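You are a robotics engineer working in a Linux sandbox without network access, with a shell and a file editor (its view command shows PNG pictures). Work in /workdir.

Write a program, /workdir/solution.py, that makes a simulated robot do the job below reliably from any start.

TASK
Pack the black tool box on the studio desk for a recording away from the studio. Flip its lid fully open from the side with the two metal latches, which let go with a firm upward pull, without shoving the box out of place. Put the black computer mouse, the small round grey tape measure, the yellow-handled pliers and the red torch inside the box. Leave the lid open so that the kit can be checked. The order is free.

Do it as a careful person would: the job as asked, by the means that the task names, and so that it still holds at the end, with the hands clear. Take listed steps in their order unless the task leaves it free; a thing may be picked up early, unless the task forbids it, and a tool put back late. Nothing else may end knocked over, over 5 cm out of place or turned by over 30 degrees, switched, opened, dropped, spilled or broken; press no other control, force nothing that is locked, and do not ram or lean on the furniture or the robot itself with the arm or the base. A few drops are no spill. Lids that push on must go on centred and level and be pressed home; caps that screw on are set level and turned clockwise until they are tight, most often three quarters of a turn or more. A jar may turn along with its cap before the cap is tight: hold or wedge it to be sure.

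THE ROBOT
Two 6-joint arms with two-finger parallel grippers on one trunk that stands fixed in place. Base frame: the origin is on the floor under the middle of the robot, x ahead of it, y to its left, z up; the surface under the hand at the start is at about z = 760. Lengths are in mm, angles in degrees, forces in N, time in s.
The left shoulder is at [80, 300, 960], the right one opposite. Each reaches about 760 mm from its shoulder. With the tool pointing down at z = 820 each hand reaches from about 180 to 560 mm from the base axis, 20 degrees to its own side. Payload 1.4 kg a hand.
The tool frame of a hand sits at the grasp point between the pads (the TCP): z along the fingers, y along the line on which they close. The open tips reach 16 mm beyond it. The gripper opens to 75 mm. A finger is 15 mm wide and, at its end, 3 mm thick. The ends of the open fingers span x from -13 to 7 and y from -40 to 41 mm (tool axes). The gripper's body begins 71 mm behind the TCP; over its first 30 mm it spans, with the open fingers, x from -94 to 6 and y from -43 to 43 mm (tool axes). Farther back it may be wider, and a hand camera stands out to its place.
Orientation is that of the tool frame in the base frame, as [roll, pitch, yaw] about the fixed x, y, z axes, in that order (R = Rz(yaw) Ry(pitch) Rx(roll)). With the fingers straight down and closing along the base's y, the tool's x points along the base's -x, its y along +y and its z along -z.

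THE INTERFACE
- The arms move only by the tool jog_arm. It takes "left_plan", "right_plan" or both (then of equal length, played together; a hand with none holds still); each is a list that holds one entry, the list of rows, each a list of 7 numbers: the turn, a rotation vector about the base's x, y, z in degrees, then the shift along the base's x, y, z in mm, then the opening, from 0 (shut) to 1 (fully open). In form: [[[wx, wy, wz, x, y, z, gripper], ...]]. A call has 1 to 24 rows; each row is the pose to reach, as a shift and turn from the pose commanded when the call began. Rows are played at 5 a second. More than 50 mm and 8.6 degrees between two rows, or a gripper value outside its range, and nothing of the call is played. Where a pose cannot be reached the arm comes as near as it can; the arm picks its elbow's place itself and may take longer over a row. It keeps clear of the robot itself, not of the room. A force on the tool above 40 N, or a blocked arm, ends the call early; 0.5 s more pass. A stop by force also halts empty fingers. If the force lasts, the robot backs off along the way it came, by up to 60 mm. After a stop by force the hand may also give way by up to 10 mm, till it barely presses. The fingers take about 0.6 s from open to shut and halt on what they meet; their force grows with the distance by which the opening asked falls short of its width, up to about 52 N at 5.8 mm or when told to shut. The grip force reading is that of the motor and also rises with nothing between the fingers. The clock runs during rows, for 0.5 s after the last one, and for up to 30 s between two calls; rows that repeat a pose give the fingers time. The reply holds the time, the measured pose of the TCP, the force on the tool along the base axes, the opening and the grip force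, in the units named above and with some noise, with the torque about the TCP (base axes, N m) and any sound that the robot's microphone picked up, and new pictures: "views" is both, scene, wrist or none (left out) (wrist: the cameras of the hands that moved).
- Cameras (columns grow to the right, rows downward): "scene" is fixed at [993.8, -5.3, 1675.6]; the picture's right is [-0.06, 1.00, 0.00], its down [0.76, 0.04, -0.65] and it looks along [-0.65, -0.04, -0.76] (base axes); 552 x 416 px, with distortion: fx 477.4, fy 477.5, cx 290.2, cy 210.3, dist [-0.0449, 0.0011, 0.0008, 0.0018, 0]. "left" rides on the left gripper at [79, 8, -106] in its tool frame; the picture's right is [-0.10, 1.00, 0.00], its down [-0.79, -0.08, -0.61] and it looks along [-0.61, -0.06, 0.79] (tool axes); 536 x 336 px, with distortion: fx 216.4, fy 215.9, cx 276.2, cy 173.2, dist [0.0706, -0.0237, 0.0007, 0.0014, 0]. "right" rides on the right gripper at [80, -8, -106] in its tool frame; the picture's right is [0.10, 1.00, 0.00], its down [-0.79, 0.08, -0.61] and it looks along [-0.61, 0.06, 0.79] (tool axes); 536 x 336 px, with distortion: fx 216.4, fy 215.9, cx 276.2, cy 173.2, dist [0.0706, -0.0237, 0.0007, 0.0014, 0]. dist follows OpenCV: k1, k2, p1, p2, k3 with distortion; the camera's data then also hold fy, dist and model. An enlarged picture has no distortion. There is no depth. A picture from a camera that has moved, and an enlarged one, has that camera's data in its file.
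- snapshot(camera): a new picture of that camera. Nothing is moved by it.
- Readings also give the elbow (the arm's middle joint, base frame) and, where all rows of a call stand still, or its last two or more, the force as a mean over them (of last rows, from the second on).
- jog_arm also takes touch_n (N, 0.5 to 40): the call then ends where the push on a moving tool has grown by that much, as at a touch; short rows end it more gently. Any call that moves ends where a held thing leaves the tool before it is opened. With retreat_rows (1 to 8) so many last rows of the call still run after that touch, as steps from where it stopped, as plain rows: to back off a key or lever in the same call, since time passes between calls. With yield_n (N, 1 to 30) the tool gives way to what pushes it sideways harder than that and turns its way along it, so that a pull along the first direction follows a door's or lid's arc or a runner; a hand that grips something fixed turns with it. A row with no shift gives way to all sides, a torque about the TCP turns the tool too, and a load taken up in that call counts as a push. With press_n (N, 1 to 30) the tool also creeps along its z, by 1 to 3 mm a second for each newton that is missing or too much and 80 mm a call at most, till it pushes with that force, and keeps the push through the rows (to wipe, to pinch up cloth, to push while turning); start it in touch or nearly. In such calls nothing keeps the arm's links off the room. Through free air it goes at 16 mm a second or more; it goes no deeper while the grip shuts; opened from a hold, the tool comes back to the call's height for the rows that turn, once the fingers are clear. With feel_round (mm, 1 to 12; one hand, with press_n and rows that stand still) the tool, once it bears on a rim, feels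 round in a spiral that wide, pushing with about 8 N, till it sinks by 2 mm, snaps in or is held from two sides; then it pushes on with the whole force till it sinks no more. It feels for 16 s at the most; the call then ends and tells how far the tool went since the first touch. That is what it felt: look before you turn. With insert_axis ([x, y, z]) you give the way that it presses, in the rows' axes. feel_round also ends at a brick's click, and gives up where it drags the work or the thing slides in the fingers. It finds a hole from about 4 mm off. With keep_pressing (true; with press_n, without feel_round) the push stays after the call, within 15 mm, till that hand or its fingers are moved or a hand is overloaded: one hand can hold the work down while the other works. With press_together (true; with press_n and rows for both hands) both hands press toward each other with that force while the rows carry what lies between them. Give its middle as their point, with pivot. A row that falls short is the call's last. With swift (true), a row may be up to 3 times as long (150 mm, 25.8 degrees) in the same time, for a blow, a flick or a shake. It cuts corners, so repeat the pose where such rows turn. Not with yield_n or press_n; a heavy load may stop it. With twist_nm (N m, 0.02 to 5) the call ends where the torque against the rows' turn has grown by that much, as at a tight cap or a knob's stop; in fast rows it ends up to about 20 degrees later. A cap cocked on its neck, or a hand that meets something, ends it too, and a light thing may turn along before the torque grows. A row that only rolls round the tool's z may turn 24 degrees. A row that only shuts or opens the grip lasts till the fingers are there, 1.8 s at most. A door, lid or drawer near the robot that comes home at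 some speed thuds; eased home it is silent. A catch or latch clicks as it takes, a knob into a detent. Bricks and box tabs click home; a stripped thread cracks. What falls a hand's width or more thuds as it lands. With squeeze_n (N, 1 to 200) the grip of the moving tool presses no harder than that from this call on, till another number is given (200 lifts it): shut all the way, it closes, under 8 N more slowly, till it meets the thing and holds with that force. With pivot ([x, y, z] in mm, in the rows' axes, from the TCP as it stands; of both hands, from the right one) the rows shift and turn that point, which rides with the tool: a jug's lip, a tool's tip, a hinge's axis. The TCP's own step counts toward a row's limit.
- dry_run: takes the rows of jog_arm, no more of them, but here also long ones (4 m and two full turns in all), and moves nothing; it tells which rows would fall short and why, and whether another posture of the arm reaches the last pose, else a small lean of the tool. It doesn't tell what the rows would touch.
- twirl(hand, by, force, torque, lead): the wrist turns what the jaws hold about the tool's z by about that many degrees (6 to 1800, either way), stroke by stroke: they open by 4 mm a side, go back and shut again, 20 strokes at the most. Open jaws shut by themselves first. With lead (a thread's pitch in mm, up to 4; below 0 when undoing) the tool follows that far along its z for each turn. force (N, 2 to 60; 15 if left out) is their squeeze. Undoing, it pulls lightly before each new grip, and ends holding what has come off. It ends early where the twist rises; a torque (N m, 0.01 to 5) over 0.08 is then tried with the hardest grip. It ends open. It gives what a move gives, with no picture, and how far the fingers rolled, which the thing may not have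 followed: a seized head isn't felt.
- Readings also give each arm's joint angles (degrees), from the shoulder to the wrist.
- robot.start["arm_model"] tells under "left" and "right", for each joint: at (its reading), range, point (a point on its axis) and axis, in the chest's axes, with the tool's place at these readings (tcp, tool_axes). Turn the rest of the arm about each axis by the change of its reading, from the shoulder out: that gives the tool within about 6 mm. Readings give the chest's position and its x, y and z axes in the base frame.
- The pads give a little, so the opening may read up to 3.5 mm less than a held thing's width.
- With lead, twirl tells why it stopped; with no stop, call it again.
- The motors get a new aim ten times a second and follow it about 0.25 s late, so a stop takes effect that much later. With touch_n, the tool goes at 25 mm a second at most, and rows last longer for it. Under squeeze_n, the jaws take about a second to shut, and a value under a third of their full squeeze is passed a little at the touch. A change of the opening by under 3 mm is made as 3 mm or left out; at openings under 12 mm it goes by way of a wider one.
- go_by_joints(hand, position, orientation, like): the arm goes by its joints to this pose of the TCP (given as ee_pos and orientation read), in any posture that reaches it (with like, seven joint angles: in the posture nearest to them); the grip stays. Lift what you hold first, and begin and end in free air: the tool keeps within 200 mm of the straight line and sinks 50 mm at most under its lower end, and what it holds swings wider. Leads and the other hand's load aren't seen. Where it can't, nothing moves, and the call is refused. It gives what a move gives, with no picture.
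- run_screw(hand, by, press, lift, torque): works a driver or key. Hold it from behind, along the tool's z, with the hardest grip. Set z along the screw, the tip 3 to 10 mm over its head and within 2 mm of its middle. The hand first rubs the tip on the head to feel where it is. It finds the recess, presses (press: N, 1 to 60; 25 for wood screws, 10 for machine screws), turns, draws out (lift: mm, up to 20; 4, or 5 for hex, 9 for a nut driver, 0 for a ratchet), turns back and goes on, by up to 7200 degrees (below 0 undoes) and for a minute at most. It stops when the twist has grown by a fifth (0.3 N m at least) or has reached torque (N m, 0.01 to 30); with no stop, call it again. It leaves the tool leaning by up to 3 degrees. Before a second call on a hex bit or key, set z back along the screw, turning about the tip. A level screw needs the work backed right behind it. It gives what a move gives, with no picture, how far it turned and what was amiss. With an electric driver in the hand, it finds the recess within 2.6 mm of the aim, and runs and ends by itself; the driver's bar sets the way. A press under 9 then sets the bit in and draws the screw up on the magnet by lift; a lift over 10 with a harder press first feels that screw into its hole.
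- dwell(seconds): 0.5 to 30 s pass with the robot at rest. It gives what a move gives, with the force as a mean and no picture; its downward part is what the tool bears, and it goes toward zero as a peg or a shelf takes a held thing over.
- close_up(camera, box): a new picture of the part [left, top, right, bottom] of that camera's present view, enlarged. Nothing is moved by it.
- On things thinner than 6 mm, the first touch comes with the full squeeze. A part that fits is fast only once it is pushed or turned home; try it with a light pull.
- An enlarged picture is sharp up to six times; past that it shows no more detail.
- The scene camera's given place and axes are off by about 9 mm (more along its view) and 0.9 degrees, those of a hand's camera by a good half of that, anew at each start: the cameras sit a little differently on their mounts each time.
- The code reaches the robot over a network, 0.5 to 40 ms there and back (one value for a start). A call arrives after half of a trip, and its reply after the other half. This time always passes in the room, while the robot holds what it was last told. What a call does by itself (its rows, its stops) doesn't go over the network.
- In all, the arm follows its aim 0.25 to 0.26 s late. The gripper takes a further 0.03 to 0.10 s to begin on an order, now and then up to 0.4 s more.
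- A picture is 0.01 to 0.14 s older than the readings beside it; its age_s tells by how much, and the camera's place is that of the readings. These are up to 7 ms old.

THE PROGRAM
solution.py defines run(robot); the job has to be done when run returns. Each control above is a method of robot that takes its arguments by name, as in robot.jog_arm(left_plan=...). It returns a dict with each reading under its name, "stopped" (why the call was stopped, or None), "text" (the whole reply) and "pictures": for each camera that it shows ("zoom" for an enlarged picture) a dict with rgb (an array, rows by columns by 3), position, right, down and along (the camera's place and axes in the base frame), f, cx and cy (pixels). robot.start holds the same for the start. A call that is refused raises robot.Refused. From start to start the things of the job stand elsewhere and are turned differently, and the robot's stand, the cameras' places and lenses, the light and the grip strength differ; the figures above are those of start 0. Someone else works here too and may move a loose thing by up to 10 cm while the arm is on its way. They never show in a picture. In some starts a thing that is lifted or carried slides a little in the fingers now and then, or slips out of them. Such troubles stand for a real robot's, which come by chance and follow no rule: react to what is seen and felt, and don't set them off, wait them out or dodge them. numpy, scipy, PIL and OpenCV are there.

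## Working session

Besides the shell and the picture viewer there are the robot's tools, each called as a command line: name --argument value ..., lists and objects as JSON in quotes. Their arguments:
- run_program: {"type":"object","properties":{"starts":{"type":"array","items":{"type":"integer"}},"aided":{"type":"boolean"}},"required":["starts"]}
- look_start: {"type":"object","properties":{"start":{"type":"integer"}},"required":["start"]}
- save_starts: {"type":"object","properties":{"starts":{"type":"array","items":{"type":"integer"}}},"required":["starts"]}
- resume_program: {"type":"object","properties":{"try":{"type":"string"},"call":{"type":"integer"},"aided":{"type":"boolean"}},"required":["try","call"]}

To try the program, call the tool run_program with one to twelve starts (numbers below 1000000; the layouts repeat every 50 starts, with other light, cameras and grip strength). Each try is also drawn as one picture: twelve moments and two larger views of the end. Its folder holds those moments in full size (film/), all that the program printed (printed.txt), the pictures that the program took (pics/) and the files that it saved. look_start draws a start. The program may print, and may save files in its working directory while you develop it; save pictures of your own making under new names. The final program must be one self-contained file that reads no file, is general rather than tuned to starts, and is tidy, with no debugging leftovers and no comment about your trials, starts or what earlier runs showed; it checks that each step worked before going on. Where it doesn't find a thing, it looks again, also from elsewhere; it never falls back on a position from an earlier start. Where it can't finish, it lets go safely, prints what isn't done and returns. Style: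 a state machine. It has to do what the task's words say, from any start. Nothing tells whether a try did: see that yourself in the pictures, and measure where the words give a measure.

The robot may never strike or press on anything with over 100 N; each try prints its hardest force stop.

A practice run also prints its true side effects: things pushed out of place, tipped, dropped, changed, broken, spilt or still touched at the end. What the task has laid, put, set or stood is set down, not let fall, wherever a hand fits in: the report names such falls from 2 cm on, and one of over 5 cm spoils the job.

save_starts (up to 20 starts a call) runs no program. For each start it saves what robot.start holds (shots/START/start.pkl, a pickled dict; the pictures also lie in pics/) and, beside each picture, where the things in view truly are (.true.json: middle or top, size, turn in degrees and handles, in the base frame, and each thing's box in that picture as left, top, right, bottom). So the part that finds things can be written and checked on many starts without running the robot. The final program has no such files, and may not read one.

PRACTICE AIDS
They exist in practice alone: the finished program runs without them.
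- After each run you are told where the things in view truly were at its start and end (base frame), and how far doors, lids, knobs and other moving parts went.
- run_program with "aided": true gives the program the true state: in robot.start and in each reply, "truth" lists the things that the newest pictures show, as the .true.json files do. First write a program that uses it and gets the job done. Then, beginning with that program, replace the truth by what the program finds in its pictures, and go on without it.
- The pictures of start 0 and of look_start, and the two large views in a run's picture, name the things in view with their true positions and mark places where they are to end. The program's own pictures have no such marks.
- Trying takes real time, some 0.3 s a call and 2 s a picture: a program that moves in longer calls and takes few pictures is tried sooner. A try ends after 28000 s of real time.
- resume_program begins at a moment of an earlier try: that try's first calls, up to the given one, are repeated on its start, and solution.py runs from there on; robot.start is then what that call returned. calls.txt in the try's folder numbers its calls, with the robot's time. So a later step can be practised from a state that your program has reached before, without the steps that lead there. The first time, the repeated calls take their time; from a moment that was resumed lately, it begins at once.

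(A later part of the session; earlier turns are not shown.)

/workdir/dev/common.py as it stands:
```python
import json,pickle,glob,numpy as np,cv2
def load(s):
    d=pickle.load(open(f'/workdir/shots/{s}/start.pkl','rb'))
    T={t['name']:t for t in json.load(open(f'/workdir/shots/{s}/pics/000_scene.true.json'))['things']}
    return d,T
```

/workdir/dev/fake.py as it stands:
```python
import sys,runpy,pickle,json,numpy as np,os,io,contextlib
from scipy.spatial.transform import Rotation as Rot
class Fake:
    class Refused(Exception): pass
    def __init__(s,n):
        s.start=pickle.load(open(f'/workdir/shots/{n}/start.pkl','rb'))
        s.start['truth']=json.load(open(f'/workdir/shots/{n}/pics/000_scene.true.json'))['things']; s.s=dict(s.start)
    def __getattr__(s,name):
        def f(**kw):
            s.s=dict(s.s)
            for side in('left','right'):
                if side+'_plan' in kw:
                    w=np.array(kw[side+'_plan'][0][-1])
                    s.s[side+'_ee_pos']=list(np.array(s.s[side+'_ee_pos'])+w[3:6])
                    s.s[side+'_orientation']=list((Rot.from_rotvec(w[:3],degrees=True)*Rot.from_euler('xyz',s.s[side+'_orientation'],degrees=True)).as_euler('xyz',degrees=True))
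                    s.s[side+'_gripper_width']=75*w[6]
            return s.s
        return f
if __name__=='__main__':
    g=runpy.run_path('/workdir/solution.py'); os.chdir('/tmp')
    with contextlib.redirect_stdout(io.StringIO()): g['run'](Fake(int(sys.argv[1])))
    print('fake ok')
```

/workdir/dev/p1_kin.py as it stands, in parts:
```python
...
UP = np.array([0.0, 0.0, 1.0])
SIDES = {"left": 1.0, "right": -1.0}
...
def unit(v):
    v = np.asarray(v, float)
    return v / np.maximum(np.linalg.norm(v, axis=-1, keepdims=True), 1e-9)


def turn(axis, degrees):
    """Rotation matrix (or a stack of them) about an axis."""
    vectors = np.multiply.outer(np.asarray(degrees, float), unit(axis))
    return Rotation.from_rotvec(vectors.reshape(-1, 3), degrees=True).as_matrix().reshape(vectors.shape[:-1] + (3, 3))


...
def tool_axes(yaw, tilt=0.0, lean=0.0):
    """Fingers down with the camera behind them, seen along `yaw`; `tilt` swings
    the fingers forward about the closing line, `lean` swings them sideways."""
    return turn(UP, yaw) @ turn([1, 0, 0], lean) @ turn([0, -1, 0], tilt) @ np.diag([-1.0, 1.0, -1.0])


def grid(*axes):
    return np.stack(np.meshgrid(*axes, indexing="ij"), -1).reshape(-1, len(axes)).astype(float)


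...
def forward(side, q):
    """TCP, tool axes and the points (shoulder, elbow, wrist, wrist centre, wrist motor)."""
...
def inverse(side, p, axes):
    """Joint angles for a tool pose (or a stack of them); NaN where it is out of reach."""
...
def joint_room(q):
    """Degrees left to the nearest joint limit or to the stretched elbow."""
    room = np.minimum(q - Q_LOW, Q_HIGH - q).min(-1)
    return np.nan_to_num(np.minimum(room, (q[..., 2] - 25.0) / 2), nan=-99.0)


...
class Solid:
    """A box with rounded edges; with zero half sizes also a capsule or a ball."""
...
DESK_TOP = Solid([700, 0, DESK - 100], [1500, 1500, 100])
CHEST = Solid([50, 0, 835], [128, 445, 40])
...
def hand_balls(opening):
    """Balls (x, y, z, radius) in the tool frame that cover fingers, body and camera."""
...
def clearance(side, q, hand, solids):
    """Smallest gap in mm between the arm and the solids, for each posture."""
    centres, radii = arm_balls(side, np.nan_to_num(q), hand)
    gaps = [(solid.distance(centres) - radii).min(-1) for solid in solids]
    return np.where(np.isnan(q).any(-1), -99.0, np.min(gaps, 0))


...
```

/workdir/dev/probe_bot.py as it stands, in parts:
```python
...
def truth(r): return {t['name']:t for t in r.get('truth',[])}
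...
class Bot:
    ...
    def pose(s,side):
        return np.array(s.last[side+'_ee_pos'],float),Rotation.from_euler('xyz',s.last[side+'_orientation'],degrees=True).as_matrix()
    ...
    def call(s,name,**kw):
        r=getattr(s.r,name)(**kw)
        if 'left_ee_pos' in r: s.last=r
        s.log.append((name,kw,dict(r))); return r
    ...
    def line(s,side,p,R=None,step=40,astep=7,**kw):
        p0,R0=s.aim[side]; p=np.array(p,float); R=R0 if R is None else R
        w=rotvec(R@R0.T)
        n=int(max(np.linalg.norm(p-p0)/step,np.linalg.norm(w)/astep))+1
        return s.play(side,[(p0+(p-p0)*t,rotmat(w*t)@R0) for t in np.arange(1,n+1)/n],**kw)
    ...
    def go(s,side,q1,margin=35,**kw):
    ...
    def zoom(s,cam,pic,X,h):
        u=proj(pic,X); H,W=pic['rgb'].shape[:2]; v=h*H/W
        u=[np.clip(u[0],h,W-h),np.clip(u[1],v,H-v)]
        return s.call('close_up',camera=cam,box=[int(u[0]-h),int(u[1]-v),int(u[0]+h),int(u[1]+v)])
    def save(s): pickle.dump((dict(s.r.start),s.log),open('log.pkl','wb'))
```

```bash
cd /workdir
cd dev; cat > feas.py <<'E'
from p1_kin import *
from common import load
import json,sys
def allT(s):
    A={}
    for c in ['left','right','scene']:
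        for t in json.load(open(f'/workdir/shots/{s}/pics/000_{c}.true.json'))['things']: A[t['name']]=t
    return A
def boxsol(c,yaw,ang,hollow):
    B=turn(UP,yaw); o=np.array([c[0],c[1],0.]); L=turn(-B[:,0],ang); piv=o+B@[0,106,884]
    S=[Solid(piv+L@B@(np.array(p)-[0,106,884]),h,L@B,r) for p,h,r in [((0,0,905.5),(192,96,13.5),8),((0,0,940),(74,6,8),5)]]
    if hollow: S+=[Solid(o+B@p,h,B) for p,h in [((0,102,822),(200,2,61)),((0,-102,822),(200,2,61)),((198,0,822),(2,104,61)),((-198,0,822),(2,104,61))]]
    else: S+=[Solid(o+B@[0,0,822],(200,106,61),B)]
    return S
def thing(t): return Solid(t['centre'],np.array(t['size'])/2*[1,1.4 if t['name']=='pliers' else 1,1],turn(UP,t['yaw']))
G={'computer mouse':(90,780,(-10,0,10),56,32),'tape measure':(0,800,(-10,0,10),36,16),'torch':(0,779,(-25,-12,0,12,25),84,20),'pliers':(0,778,(-8,0,8),90,28)}
if __name__=='__main__':
  for s in range(50):
    T=allT(s); c=T['tool box']['centre']; yaw=T['tool box']['yaw']; o=f'{s:2d} {"A" if -135<yaw<-45 else "B" if 45<yaw<135 else "C"} '
    tum=np.array(T['tumbler']['centre']); dis=[Solid(tum,(0,0,10),radius=45),Solid(tum+[30,-120,0],(0,0,5),radius=55),Solid(tum+[100,900,60],(0,0,75),radius=35),Solid(tum+[220,140,-25],(80,150,20))]
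    for n,(da,z,leans,hl,hw) in G.items():
        t=T[n]; o+=n[:5]+':'
        for S in SIDES:
            g=grid([0,180],np.arange(-45,61,7.5),leans); R=np.array([tool_axes(t['yaw']+da+a,b,l) for a,b,l in g]); p=np.array([*t['centre'][:2],z])
            q=inverse(S,p,R); q2=inverse(S,p-R[:,:,2]*60,R); ok=(joint_room(q)>4)&(joint_room(q2)>2); H=hand_balls(75 if hw>25 else 60)
            oth=[thing(T[m]) for m in G if m!=n]+dis+[CHEST]; res=''
            for ang in (0,105):
                W=oth+boxsol(c,yaw,ang,False); cl=np.minimum(clearance(S,q,H,W),clearance(S,q2,H,W)); good=ok&(cl>8)&(clearance(S,q,H,[DESK_TOP])>-3)
                if ang==0: g0=good
                res+='%d'%min(9,good.sum())
            # placements
            pl=grid(np.arange(-170,171,20),np.arange(-80,81,20),np.arange(0,360,15)); B=turn(UP,yaw)
            ca,sa=abs(np.cos(np.radians(pl[:,2]))),abs(np.sin(np.radians(pl[:,2])))
            pl=pl[(abs(pl[:,0])+ca*(hl-hw)+hw<188)&(abs(pl[:,1])+sa*(hl-hw)+hw<92)]
            P=np.c_[pl[:,:2],0*pl[:,0]]@B.T+[c[0],c[1],z+4]; W=boxsol(c,yaw,105,True)+dis+[CHEST]; best=0
            for k in np.where(g0&(g[:,2]==0))[0][:0].tolist() or {g[k,1]:k for k in np.where(g0&(g[:,2]==0))[0]}.values():
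                RR=turn(UP,yaw+pl[:,2])@tool_axes(0,g[k,1]); qa=inverse(S,P,RR); m=joint_room(qa)>4
                if m.any():
                    m[m]=clearance(S,qa[m],hand_balls(2*hw+12),W)>12
                    best=max(best,len(set(map(tuple,pl[m,:2]))))
            o+=f'{S[0]}{res}/{best:<3d}' if g0.any() else ' '*7
        o+='|'
    print(o)
E
time python3 feas.py
```

```text
 0 A compu:              |tape :l99/59 r99/53 |torch:l22/20 r99/5  |plier:       r55/0  |
 1 A compu:       r99/16 |tape :l99/51 r99/52 |torch:l44/5  r89/9  |plier:       r88/18 |
 2 A compu:       r99/5  |tape :l99/71 r44/0  |torch:l33/37 r99/3  |plier:       r99/3  |
 3 B compu:       r99/0  |tape :l90/0  r90/0  |torch:l90/0  r80/0  |plier:l30/0  r99/0  |
 4 A compu:       r99/31 |tape :              |torch:l33/36 r99/34 |plier:       r99/24 |
 5 B compu:       r99/0  |tape :l90/0  r90/0  |torch:l70/0  r99/0  |plier:l33/0  r99/0  |
 6 A compu:       r99/13 |tape :              |torch:l11/48        |plier:       r66/4  |
 7 B compu:       r88/0  |tape :l99/0  r99/0  |torch:l93/0  r96/0  |plier:       r99/0  |
 8 A compu:       r99/21 |tape :l44/36 r67/26 |torch:l55/34 r99/16 |plier:       r99/16 |
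 9 A compu:       r99/0  |tape :l99/68 r99/14 |torch:l33/19 r99/0  |plier:       r99/0  |
10 B compu:       r94/0  |tape :l96/0  r76/0  |torch:l40/0  r92/0  |plier:       r99/0  |
11 A compu:       r99/26 |tape :l44/56        |torch:       r44/31 |plier:              |
12 A compu:       r99/16 |tape :l89/60 r33/8  |torch:l44/27 r12/6  |plier:       r66/5  |
13 B compu:       r23/0  |tape :l99/0  r99/0  |torch:l86/0  r99/0  |plier:       r99/0  |
14 A compu:       r66/7  |tape :l99/49 r99/38 |torch:l89/22 r99/10 |plier:       r99/10 |
15 B compu:       r99/0  |tape :l90/0  r80/0  |torch:l98/0  r97/0  |plier:       r88/0  |
16 A compu:       r99/19 |tape :l99/63 r99/21 |torch:l11/34        |plier:       r99/16 |
17 A compu:l11/0  r99/0  |tape :l99/59 r66/5  |torch:l66/17 r99/0  |plier:       r99/0  |
18 A compu:       r99/12 |tape :l99/75 r22/0  |torch:l88/42 r99/18 |plier:l11/30 r99/5  |
19 B compu:l10/0  r99/0  |tape :l90/0  r90/1  |torch:l50/0  r21/0  |plier:       r99/0  |
20 B compu:              |tape :l90/0  r30/0  |torch:l90/0  r91/0  |plier:       r99/0  |
21 B compu:       r99/0  |tape :l99/0  r99/0  |torch:l65/0         |plier:       r99/0  |
22 C compu:       r99/13 |tape :l99/32        |torch:l22/0  r75/15 |plier:       r99/13 |
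23 B compu:              |tape :l98/0  r93/0  |torch:l91/0  r92/0  |plier:       r99/0  |
24 B compu:       r99/0  |tape :l99/0  r90/0  |torch:l33/0  r88/0  |plier:l33/0  r99/0  |
25 A compu:       r99/17 |tape :l99/73 r88/20 |torch:              |plier:              |
26 A compu:       r99/0  |tape :l99/90 r33/0  |torch:              |plier:       r99/0  |
27 A compu:       r99/2  |tape :l99/50        |torch:l44/31 r77/0  |plier:l11/30 r66/0  |
28 B compu:       r99/0  |tape :l99/0         |torch:l98/0  r99/0  |plier:l77/0  r99/0  |
29 A compu:       r99/6  |tape :l99/37        |torch:l99/30 r99/9  |plier:       r99/9  |
30 C compu:       r99/17 |tape :l90/32        |torch:l54/6  r44/21 |plier:       r99/18 |
31 A compu:       r99/2  |tape :l99/74 r44/0  |torch:l77/38 r99/0  |plier:       r88/0  |
32 B compu:       r99/0  |tape :l93/0         |torch:l90/0  r50/0  |plier:       r22/0  |
33 B compu:       r99/0  |tape :              |torch:l91/0  r92/0  |plier:       r66/0  |
34 B compu:       r99/0  |tape :l91/0  r70/0  |torch:l99/0  r99/0  |plier:       r44/0  |
35 A compu:       r66/0  |tape :l79/3         |torch:l99/2  r55/0  |plier:       r66/0  |
36 A compu:       r99/6  |tape :l99/57 r99/5  |torch:l44/8  r67/1  |plier:       r99/9  |
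37 B compu:       r97/0  |tape :l91/4  r90/0  |torch:l55/2  r97/0  |plier:       r88/0  |
38 B compu:       r99/0  |tape :l90/0         |torch:l80/0  r90/0  |plier:l22/0  r99/0  |
39 B compu:       r99/0  |tape :l99/0  r73/0  |torch:l99/0  r99/0  |plier:       r88/0  |
40 A compu:       r99/11 |tape :       r14/0  |torch:l77/38 r77/22 |plier:       r99/19 |
41 B compu:       r77/0  |tape :l99/7  r90/0  |torch:l99/2  r99/0  |plier:       r99/0  |
42 B compu:       r99/0  |tape :l99/0  r91/0  |torch:l90/0  r97/0  |plier:       r99/0  |
43 A compu:       r99/21 |tape :              |torch:l99/49 r99/24 |plier:       r66/9  |
44 C compu:       r99/18 |tape :              |torch:l66/29 r33/12 |plier:       r99/18 |
45 A compu:       r99/17 |tape :              |torch:l99/38 r79/20 |plier:l22/26 r99/19 |
46 B compu:       r99/0  |tape :l90/0  r50/0  |torch:l41/0  r40/0  |plier:       r44/0  |
47 A compu:       r44/4  |tape :l99/73 r99/21 |torch:l11/0  r66/11 |plier:       r88/10 |
48 B compu:       r99/1  |tape :l90/0  r92/5  |torch:l41/0  r88/2  |plier:       r99/7  |
49 B compu:       r99/0  |tape :l99/0  r83/0  |torch:l98/0  r99/0  |plier:       r99/0  |
real	0m31.941s
user	0m31.614s
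sys	0m0.472s
```

```bash
cd /workdir
cat dev/p1_kin.py dev/probe_bot.py > solution.py; cat >> solution.py <<'E'
def run(robot):
    b=Bot(robot); T=truth(robot.start); sc=robot.start['pictures']['scene']
    B=T['tool box']; c=np.array(B['centre'])
    b.solids=[Solid([c[0],c[1],860],[200,108,100],turn(UP,B['yaw'])),Solid([600,0,760],[450,900,100]),Solid([670,480,860],[130,130,120])]
    try:
        for S in SIDES:
            p,R=b.pose(S); b.line(S,[p[0],p[1],max(p[2],990)])
        S='right'
        # left camera looks along -y at the right arm
        z=unit([0.0,-1,-.3]); x=unit(np.cross([1,0,0],z)); x=x*np.sign(-x[2]); R=np.c_[x,np.cross(z,x),z]
        q=inverse('left',np.array([330,-10,1170.]),R); print(q); assert joint_room(q)>0
        b.go('left',q)
        for qq in ([0,20,80,80,0,0],[0,20,80,80,0,90],[0,10,80,10,0,0],[0,10,80,10,60,0]):
            b.go(S,np.array(qq,float)); r=b.call('snapshot',camera='left')
            pts=forward(S,b.q(S))[2]; b.zoom('left',r['pictures']['left'],pts[2]*.8+pts[1]*.2+[0,0,-50],130)
    finally: b.save()
E
python3 dev/fake.py 45
```

```text
fake ok
```

run_program --starts '[22]' --aided true

```text
start 22: the program ran to its end; ended at 17 s after 15 calls; force stops 0; side effects: none; picture: runs/016_start22/film.png
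truly, at the start (base frame, mm): tool box lid middle [560.0, -15.0, 927.0], turned to -0.0 degrees (shut 0.0, open 105.0); computer mouse middle [543.0, -310.0, 779.0], turned -28.0 degrees; tool box middle [560.0, -16.0, 821.0], turned -179.0 degrees; tape measure middle [375.0, 254.0, 793.0], turned 89.0 degrees; pliers middle [396.0, -360.0, 768.0], turned 45.0 degrees; torch middle [306.0, -151.0, 782.0], turned 82.0 degrees; notepad middle [480.0, 480.0, 764.0], turned -90.0 degrees; tumbler middle [590.0, -460.0, 806.0], turned -90.0 degrees; water bottle middle [690.0, 440.0, 866.0], turned -90.0 degrees; mug middle [620.0, -580.0, 807.0], turned -30.0 degrees; controller stop key middle [770.0, -302.0, 794.0], slid to -0.0 (shut 0.0, open 3.0); controller play key middle [770.0, -268.0, 794.0], slid to -0.0 (shut 0.0, open 3.0); controller undo key middle [770.0, -336.0, 794.0], slid to -0.0 (shut 0.0, open 3.0); controller record key middle [770.0, -234.0, 794.0], slid to -0.0 (shut 0.0, open 3.0); controller bounce key middle [770.0, -370.0, 794.0], slid to -0.0 (shut 0.0, open 3.0); controller arm key middle [770.0, -200.0, 794.0], slid to -0.0 (shut 0.0, open 3.0)
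truly, at the end (base frame, mm): tool box lid middle [560.0, -15.0, 927.0], turned to -0.0 degrees (shut 0.0, open 105.0); computer mouse middle [543.0, -310.0, 779.0], turned -28.0 degrees; tool box middle [560.0, -16.0, 821.0], turned -179.0 degrees; tape measure middle [375.0, 254.0, 793.0], turned 89.0 degrees; pliers middle [396.0, -360.0, 768.0], turned 45.0 degrees; torch middle [306.0, -151.0, 782.0], turned 82.0 degrees
truly, parts that move: tool box lid turns from 0 (shut) to 105 (open) degrees: -0 at the start, -0 to -0 on the way, -0 at the end; controller stop key slides from 0 (shut) to 3 (open) mm: -0 at the start, -0 to -0 on the way, -0 at the end; controller play key slides from 0 (shut) to 3 (open) mm: -0 at the start, -0 to -0 on the way, -0 at the end; controller undo key slides from 0 (shut) to 3 (open) mm: -0 at the start, -0 to -0 on the way, -0 at the end; controller record key slides from 0 (shut) to 3 (open) mm: -0 at the start, -0 to -0 on the way, -0 at the end; controller bounce key slides from 0 (shut) to 3 (open) mm: -0 at the start, -0 to -0 on the way, -0 at the end; controller arm key slides from 0 (shut) to 3 (open) mm: -0 at the start, -0 to -0 on the way, -0 at the end
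[-31.2  -2.1  89.   33.2 -55.   25.4]
```

```bash
cd /workdir && ls -la . dev runs && cat dev/p1_kin.py
```

```text
.:
total 52
drwxr-xr-x  8 agent agent  4096 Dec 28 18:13 .
drwxr-xr-x 22 root  root   4096 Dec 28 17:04 ..
drwxr-xr-x  2 agent agent  4096 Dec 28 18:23 dev
drwxr-xr-x  2 agent agent  4096 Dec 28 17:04 pics
drwxr-xr-x 18 agent agent  4096 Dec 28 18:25 runs
drwxr-xr-x 52 agent agent  4096 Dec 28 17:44 shots
-rw-r--r--  1 agent agent 12493 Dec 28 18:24 solution.py
drwxr-xr-x  3 agent agent  4096 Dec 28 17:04 start0
drwxr-xr-x  2 agent agent  4096 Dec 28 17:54 view

dev:
total 60
drwxr-xr-x 2 agent agent 4096 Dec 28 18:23 .
drwxr-xr-x 8 agent agent 4096 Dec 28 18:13 ..
-rw-r--r-- 1 agent agent  233 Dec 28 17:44 common.py
-rw-r--r-- 1 agent agent 1132 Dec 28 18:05 fake.py
-rw-r--r-- 1 agent agent 2948 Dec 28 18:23 feas.py
-rw-r--r-- 1 agent agent  822 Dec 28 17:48 kin.py
-rw-r--r-- 1 agent agent 4430 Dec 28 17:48 lib0.py
-rw-r--r-- 1 agent agent 1069 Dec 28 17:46 mont.py
-rw-r--r-- 1 agent agent 8564 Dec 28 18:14 p1_kin.py
-rw-r--r-- 1 agent agent 2972 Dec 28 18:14 probe_bot.py
-rw-r--r-- 1 agent agent 4329 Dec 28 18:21 sfm.py

runs:
total 72
drwxr-xr-x 18 agent agent 4096 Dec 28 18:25 .
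drwxr-xr-x  8 agent agent 4096 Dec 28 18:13 ..
drwxr-xr-x  3 agent agent 4096 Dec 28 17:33 002_start1
drwxr-xr-x  4 agent agent 4096 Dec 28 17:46 005_start21
drwxr-xr-x  4 agent agent 4096 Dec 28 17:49 006_start40
drwxr-xr-x  4 agent agent 4096 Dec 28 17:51 007_start40
drwxr-xr-x  4 agent agent 4096 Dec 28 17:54 008_start40
drwxr-xr-x  4 agent agent 4096 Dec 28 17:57 009_start47
drwxr-xr-x  4 agent agent 4096 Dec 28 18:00 010_start40
drwxr-xr-x  4 agent agent 4096 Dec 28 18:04 011_start40
drwxr-xr-x  4 agent agent 4096 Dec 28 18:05 012_start40
drwxr-xr-x  4 agent agent 4096 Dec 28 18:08 013_start40
drwxr-xr-x  4 agent agent 4096 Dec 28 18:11 014_start40
drwxr-xr-x  4 agent agent 4096 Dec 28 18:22 015_start1
drwxr-xr-x  4 agent agent 4096 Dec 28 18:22 015_start10
drwxr-xr-x  4 agent agent 4096 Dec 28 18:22 015_start22
drwxr-xr-x  4 agent agent 4096 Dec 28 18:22 015_start3
drwxr-xr-x  4 agent agent 4096 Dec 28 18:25 016_start22
import cv2
import numpy as np
from scipy.spatial.transform import Rotation

DESK = 760.0
UP = np.array([0.0, 0.0, 1.0])
SIDES = {"left": 1.0, "right": -1.0}


# ---------------------------------------------------------------- geometry

def unit(v):
    v = np.asarray(v, float)
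    return v / np.maximum(np.linalg.norm(v, axis=-1, keepdims=True), 1e-9)


def turn(axis, degrees):
    """Rotation matrix (or a stack of them) about an axis."""
    vectors = np.multiply.outer(np.asarray(degrees, float), unit(axis))
    return Rotation.from_rotvec(vectors.reshape(-1, 3), degrees=True).as_matrix().reshape(vectors.shape[:-1] + (3, 3))


def rotvec(matrix):
    return Rotation.from_matrix(matrix).as_rotvec(degrees=True)


def rotmat(vector):
    return Rotation.from_rotvec(vector, degrees=True).as_matrix()


def wrap(degrees, period=360.0):
    return (degrees + period / 2) % period - period / 2


def tool_axes(yaw, tilt=0.0, lean=0.0):
    """Fingers down with the camera behind them, seen along `yaw`; `tilt` swings
    the fingers forward about the closing line, `lean` swings them sideways."""
    return turn(UP, yaw) @ turn([1, 0, 0], lean) @ turn([0, -1, 0], tilt) @ np.diag([-1.0, 1.0, -1.0])


def grid(*axes):
    return np.stack(np.meshgrid(*axes, indexing="ij"), -1).reshape(-1, len(axes)).astype(float)


# -------------------------------------------------------------- kinematics
# Joints: base yaw, shoulder, elbow, wrist pitch, wrist yaw, roll (degrees).

Q_LOW = np.array([-120.0, -88.0, 2.0, -88.0, -88.0, -118.0])
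Q_HIGH = np.array([120.0, 118.0, 175.0, 88.0, 88.0, 118.0])
SHOULDER, UPPER_ARM, FOREARM, WRIST, HAND, CRANK = 20.0, 264.0, 252.2, 74.0, 166.3, 44.0
FOREARM_BEND = np.arctan2(60.0, 245.0)


def arm_base(side):
    return np.array([60.0, 300.0 * SIDES[side], 960.0])


def forward(side, q):
    """TCP, tool axes and the points (shoulder, elbow, wrist, wrist centre, wrist motor)."""
    yaw, shoulder, elbow, pitch, swing, roll = np.moveaxis(np.radians(q), -1, 0)[..., None]
    out = np.concatenate([np.cos(yaw), np.sin(yaw), 0 * yaw], -1)
    across = np.cross(UP, out)

    def along(angle):
        return np.sin(angle) * out + np.cos(angle) * UP

    slope = shoulder + elbow + pitch
    p_shoulder = arm_base(side) + SHOULDER * out
    p_elbow = p_shoulder + UPPER_ARM * along(shoulder)
    p_wrist = p_elbow + FOREARM * along(shoulder + elbow - FOREARM_BEND)
    p_centre = p_wrist + WRIST * along(slope)
    z = np.cos(swing) * along(slope) + np.sin(swing) * across
    x0 = along(slope + np.pi / 2)
    x = np.cos(roll) * x0 + np.sin(roll) * np.cross(z, x0)
    points = np.stack([p_shoulder, p_elbow, p_wrist, p_centre, p_centre - 42 * x0], -2)
    return p_centre + HAND * z + CRANK * x, np.stack([x, np.cross(z, x), z], -1), points


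def inverse(side, p, axes):
    """Joint angles for a tool pose (or a stack of them); NaN where it is out of reach."""
    x, z = axes[..., 0], axes[..., 2]
    w = p - HAND * z - CRANK * x - arm_base(side)
    x, z = np.broadcast_to(x, w.shape), np.broadcast_to(z, w.shape)
    yaw = np.arctan2(w[..., 1], w[..., 0])
    out = np.stack([np.cos(yaw), np.sin(yaw), 0 * yaw], -1)
    swing = np.arcsin(np.clip((z * np.cross(UP, out)).sum(-1), -1, 1))
    slope = np.arctan2((z * out).sum(-1), z[..., 2]) % (2 * np.pi)
    r = (w * out).sum(-1) - WRIST * np.sin(slope) - SHOULDER
    h = w[..., 2] - WRIST * np.cos(slope)
    cosine = (r * r + h * h - UPPER_ARM ** 2 - FOREARM ** 2) / (2 * UPPER_ARM * FOREARM)
    bend = np.arccos(np.where(abs(cosine) <= 1, cosine, np.nan))
    shoulder = np.arctan2(r, h) - np.arctan2(FOREARM * np.sin(bend), UPPER_ARM + FOREARM * cosine)
    elbow = bend + FOREARM_BEND
    x0 = np.cos(slope)[..., None] * out - np.sin(slope)[..., None] * UP
    roll = np.arctan2((x * np.cross(z, x0)).sum(-1), (x * x0).sum(-1))
    return np.degrees(np.stack([yaw, shoulder, elbow, slope - shoulder - elbow, swing, roll], -1))


def joint_room(q):
    """Degrees left to the nearest joint limit or to the stretched elbow."""
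    room = np.minimum(q - Q_LOW, Q_HIGH - q).min(-1)
    return np.nan_to_num(np.minimum(room, (q[..., 2] - 25.0) / 2), nan=-99.0)


# -------------------------------------------------------------- collisions

class Solid:
    """A box with rounded edges; with zero half sizes also a capsule or a ball."""

    def __init__(self, centre, half=(0, 0, 0), axes=np.eye(3), radius=0.0):
        self.centre, self.half = np.asarray(centre, float), np.asarray(half, float)
        self.axes, self.radius = axes, radius

    def distance(self, points):
        d = abs((points - self.centre) @ self.axes) - self.half
        outside = np.maximum(d, 0)
        return np.sqrt((outside * outside).sum(-1)) + np.minimum(d.max(-1), 0) - self.radius


DESK_TOP = Solid([700, 0, DESK - 100], [1500, 1500, 100])
CHEST = Solid([50, 0, 835], [128, 445, 40])
MAST = Solid([0, 0, 1300], [0, 0, 450], radius=40)


def hand_balls(opening):
    """Balls (x, y, z, radius) in the tool frame that cover fingers, body and camera."""
    finger = [(3, 12, 4), (-4, 12, 4), (1, 1, 5), (-7, 1, 5), (-14, 1, 5), (-1, -14, 7), (-13, -14, 7),
              (-25, -14, 7), (-3, -30, 9), (-20, -30, 9), (-37, -30, 9), (-5, -48, 11), (-28, -48, 11),
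              (-51, -48, 11), (-6, -66, 12), (-32, -66, 12), (-58, -66, 12), (-83, -66, 12)]
    balls = [(x, s * (opening / 2 + r - 2), z, r) for x, z, r in finger for s in (-1, 1)]
    balls += [(x, y, -88, 19) for x in (-12, -44, -76) for y in (-27, 0, 27)]
    balls += [(-44, 0, -120, 35), (0, 0, -128, 11), (22, 0, -122, 11), (44, 0, -116, 11), (80, 0, -108, 26)]
    return np.array(balls, float)


def arm_balls(side, q, hand):
    """Centres (..., n, 3) and radii (n) of balls over the whole arm; `hand` are those in the tool frame."""
    tcp, axes, points = forward(side, q)
    mix = [(1 - t, t, 0, 0, 0) for t in (0.5, 0.75, 1.0)] + [(0, 1 - t, t, 0, 0) for t in np.linspace(0.14, 1, 7)]
    mix += [(0, 0, 0.5, 0.5, 0), (0, 0, 0, 1, 0), (0, 0, 0, 0, 1)]
    centres = [tcp[..., None, :] + hand[:, :3] @ np.swapaxes(axes, -1, -2), np.array(mix) @ points]
    return np.concatenate(centres, -2), np.concatenate([hand[:, 3], np.full(len(mix), 40.0)])


def clearance(side, q, hand, solids):
    """Smallest gap in mm between the arm and the solids, for each posture."""
    centres, radii = arm_balls(side, np.nan_to_num(q), hand)
    gaps = [(solid.distance(centres) - radii).min(-1) for solid in solids]
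    return np.where(np.isnan(q).any(-1), -99.0, np.min(gaps, 0))


Q_WEIGHT = np.array([1.0, 1.0, 0.8, 0.6, 0.5, 0.3])


def joint_line(a, b, step=2.0):
    count = int(np.linalg.norm((b - a) * Q_WEIGHT) / step) + 1
    return a + (b - a) * np.linspace(0, 1, count + 1)[:, None]


def find_path(start, goal, is_free, rng, rounds=1500):
    """Corners of a free path in joint space (two random trees, then short cuts), or None."""
    def passable(a, b):
        return is_free(joint_line(a, b)).all()

    if passable(start, goal):
        return [start, goal]
    trees = [([start], [None]), ([goal], [None])]

    def grow(tree, target):
        nodes, parents = tree
        near = int(np.argmin(np.linalg.norm((np.array(nodes) - target) * Q_WEIGHT, axis=1)))
        line = joint_line(nodes[near], target)
        free = np.append(is_free(line), False)
        reach = int(np.argmin(free)) - 1
        if reach > 0:
            nodes.append(line[reach] if reach == len(line) - 1 else line[(reach + 1) * 2 // 3])
            parents.append(near)
        return reach > 0, reach == len(line) - 1

    def branch(tree):
        nodes, parents = tree
        index, out = len(nodes) - 1, []
        while index is not None:
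            out.append(nodes[index])
            index = parents[index]
        return out

    for i in range(rounds):
        middle = start + (goal - start) * rng.uniform()
        spread = np.array([15, 25, 25, 30, 20, 20]) * (0.5 + min(i / 150, 1.5))
        target = np.clip(middle + rng.normal(size=6) * spread, Q_LOW + 5, Q_HIGH - 5)
        first, second = trees[i % 2], trees[1 - i % 2]
        if grow(first, target)[0] and grow(second, first[0][-1])[1]:
            break
    else:
        return None
    path = branch(trees[0])[::-1] + branch(trees[1])[1:]
    for _ in range(40):
        i, j = sorted(rng.choice(len(path) - 1, 2))
        a = path[i] + (path[i + 1] - path[i]) * rng.uniform()
        b = path[j] + (path[j + 1] - path[j]) * rng.uniform()
        if i < j and passable(a, b):
            path = path[:i + 1] + [a, b] + path[j + 1:]
    return path
```

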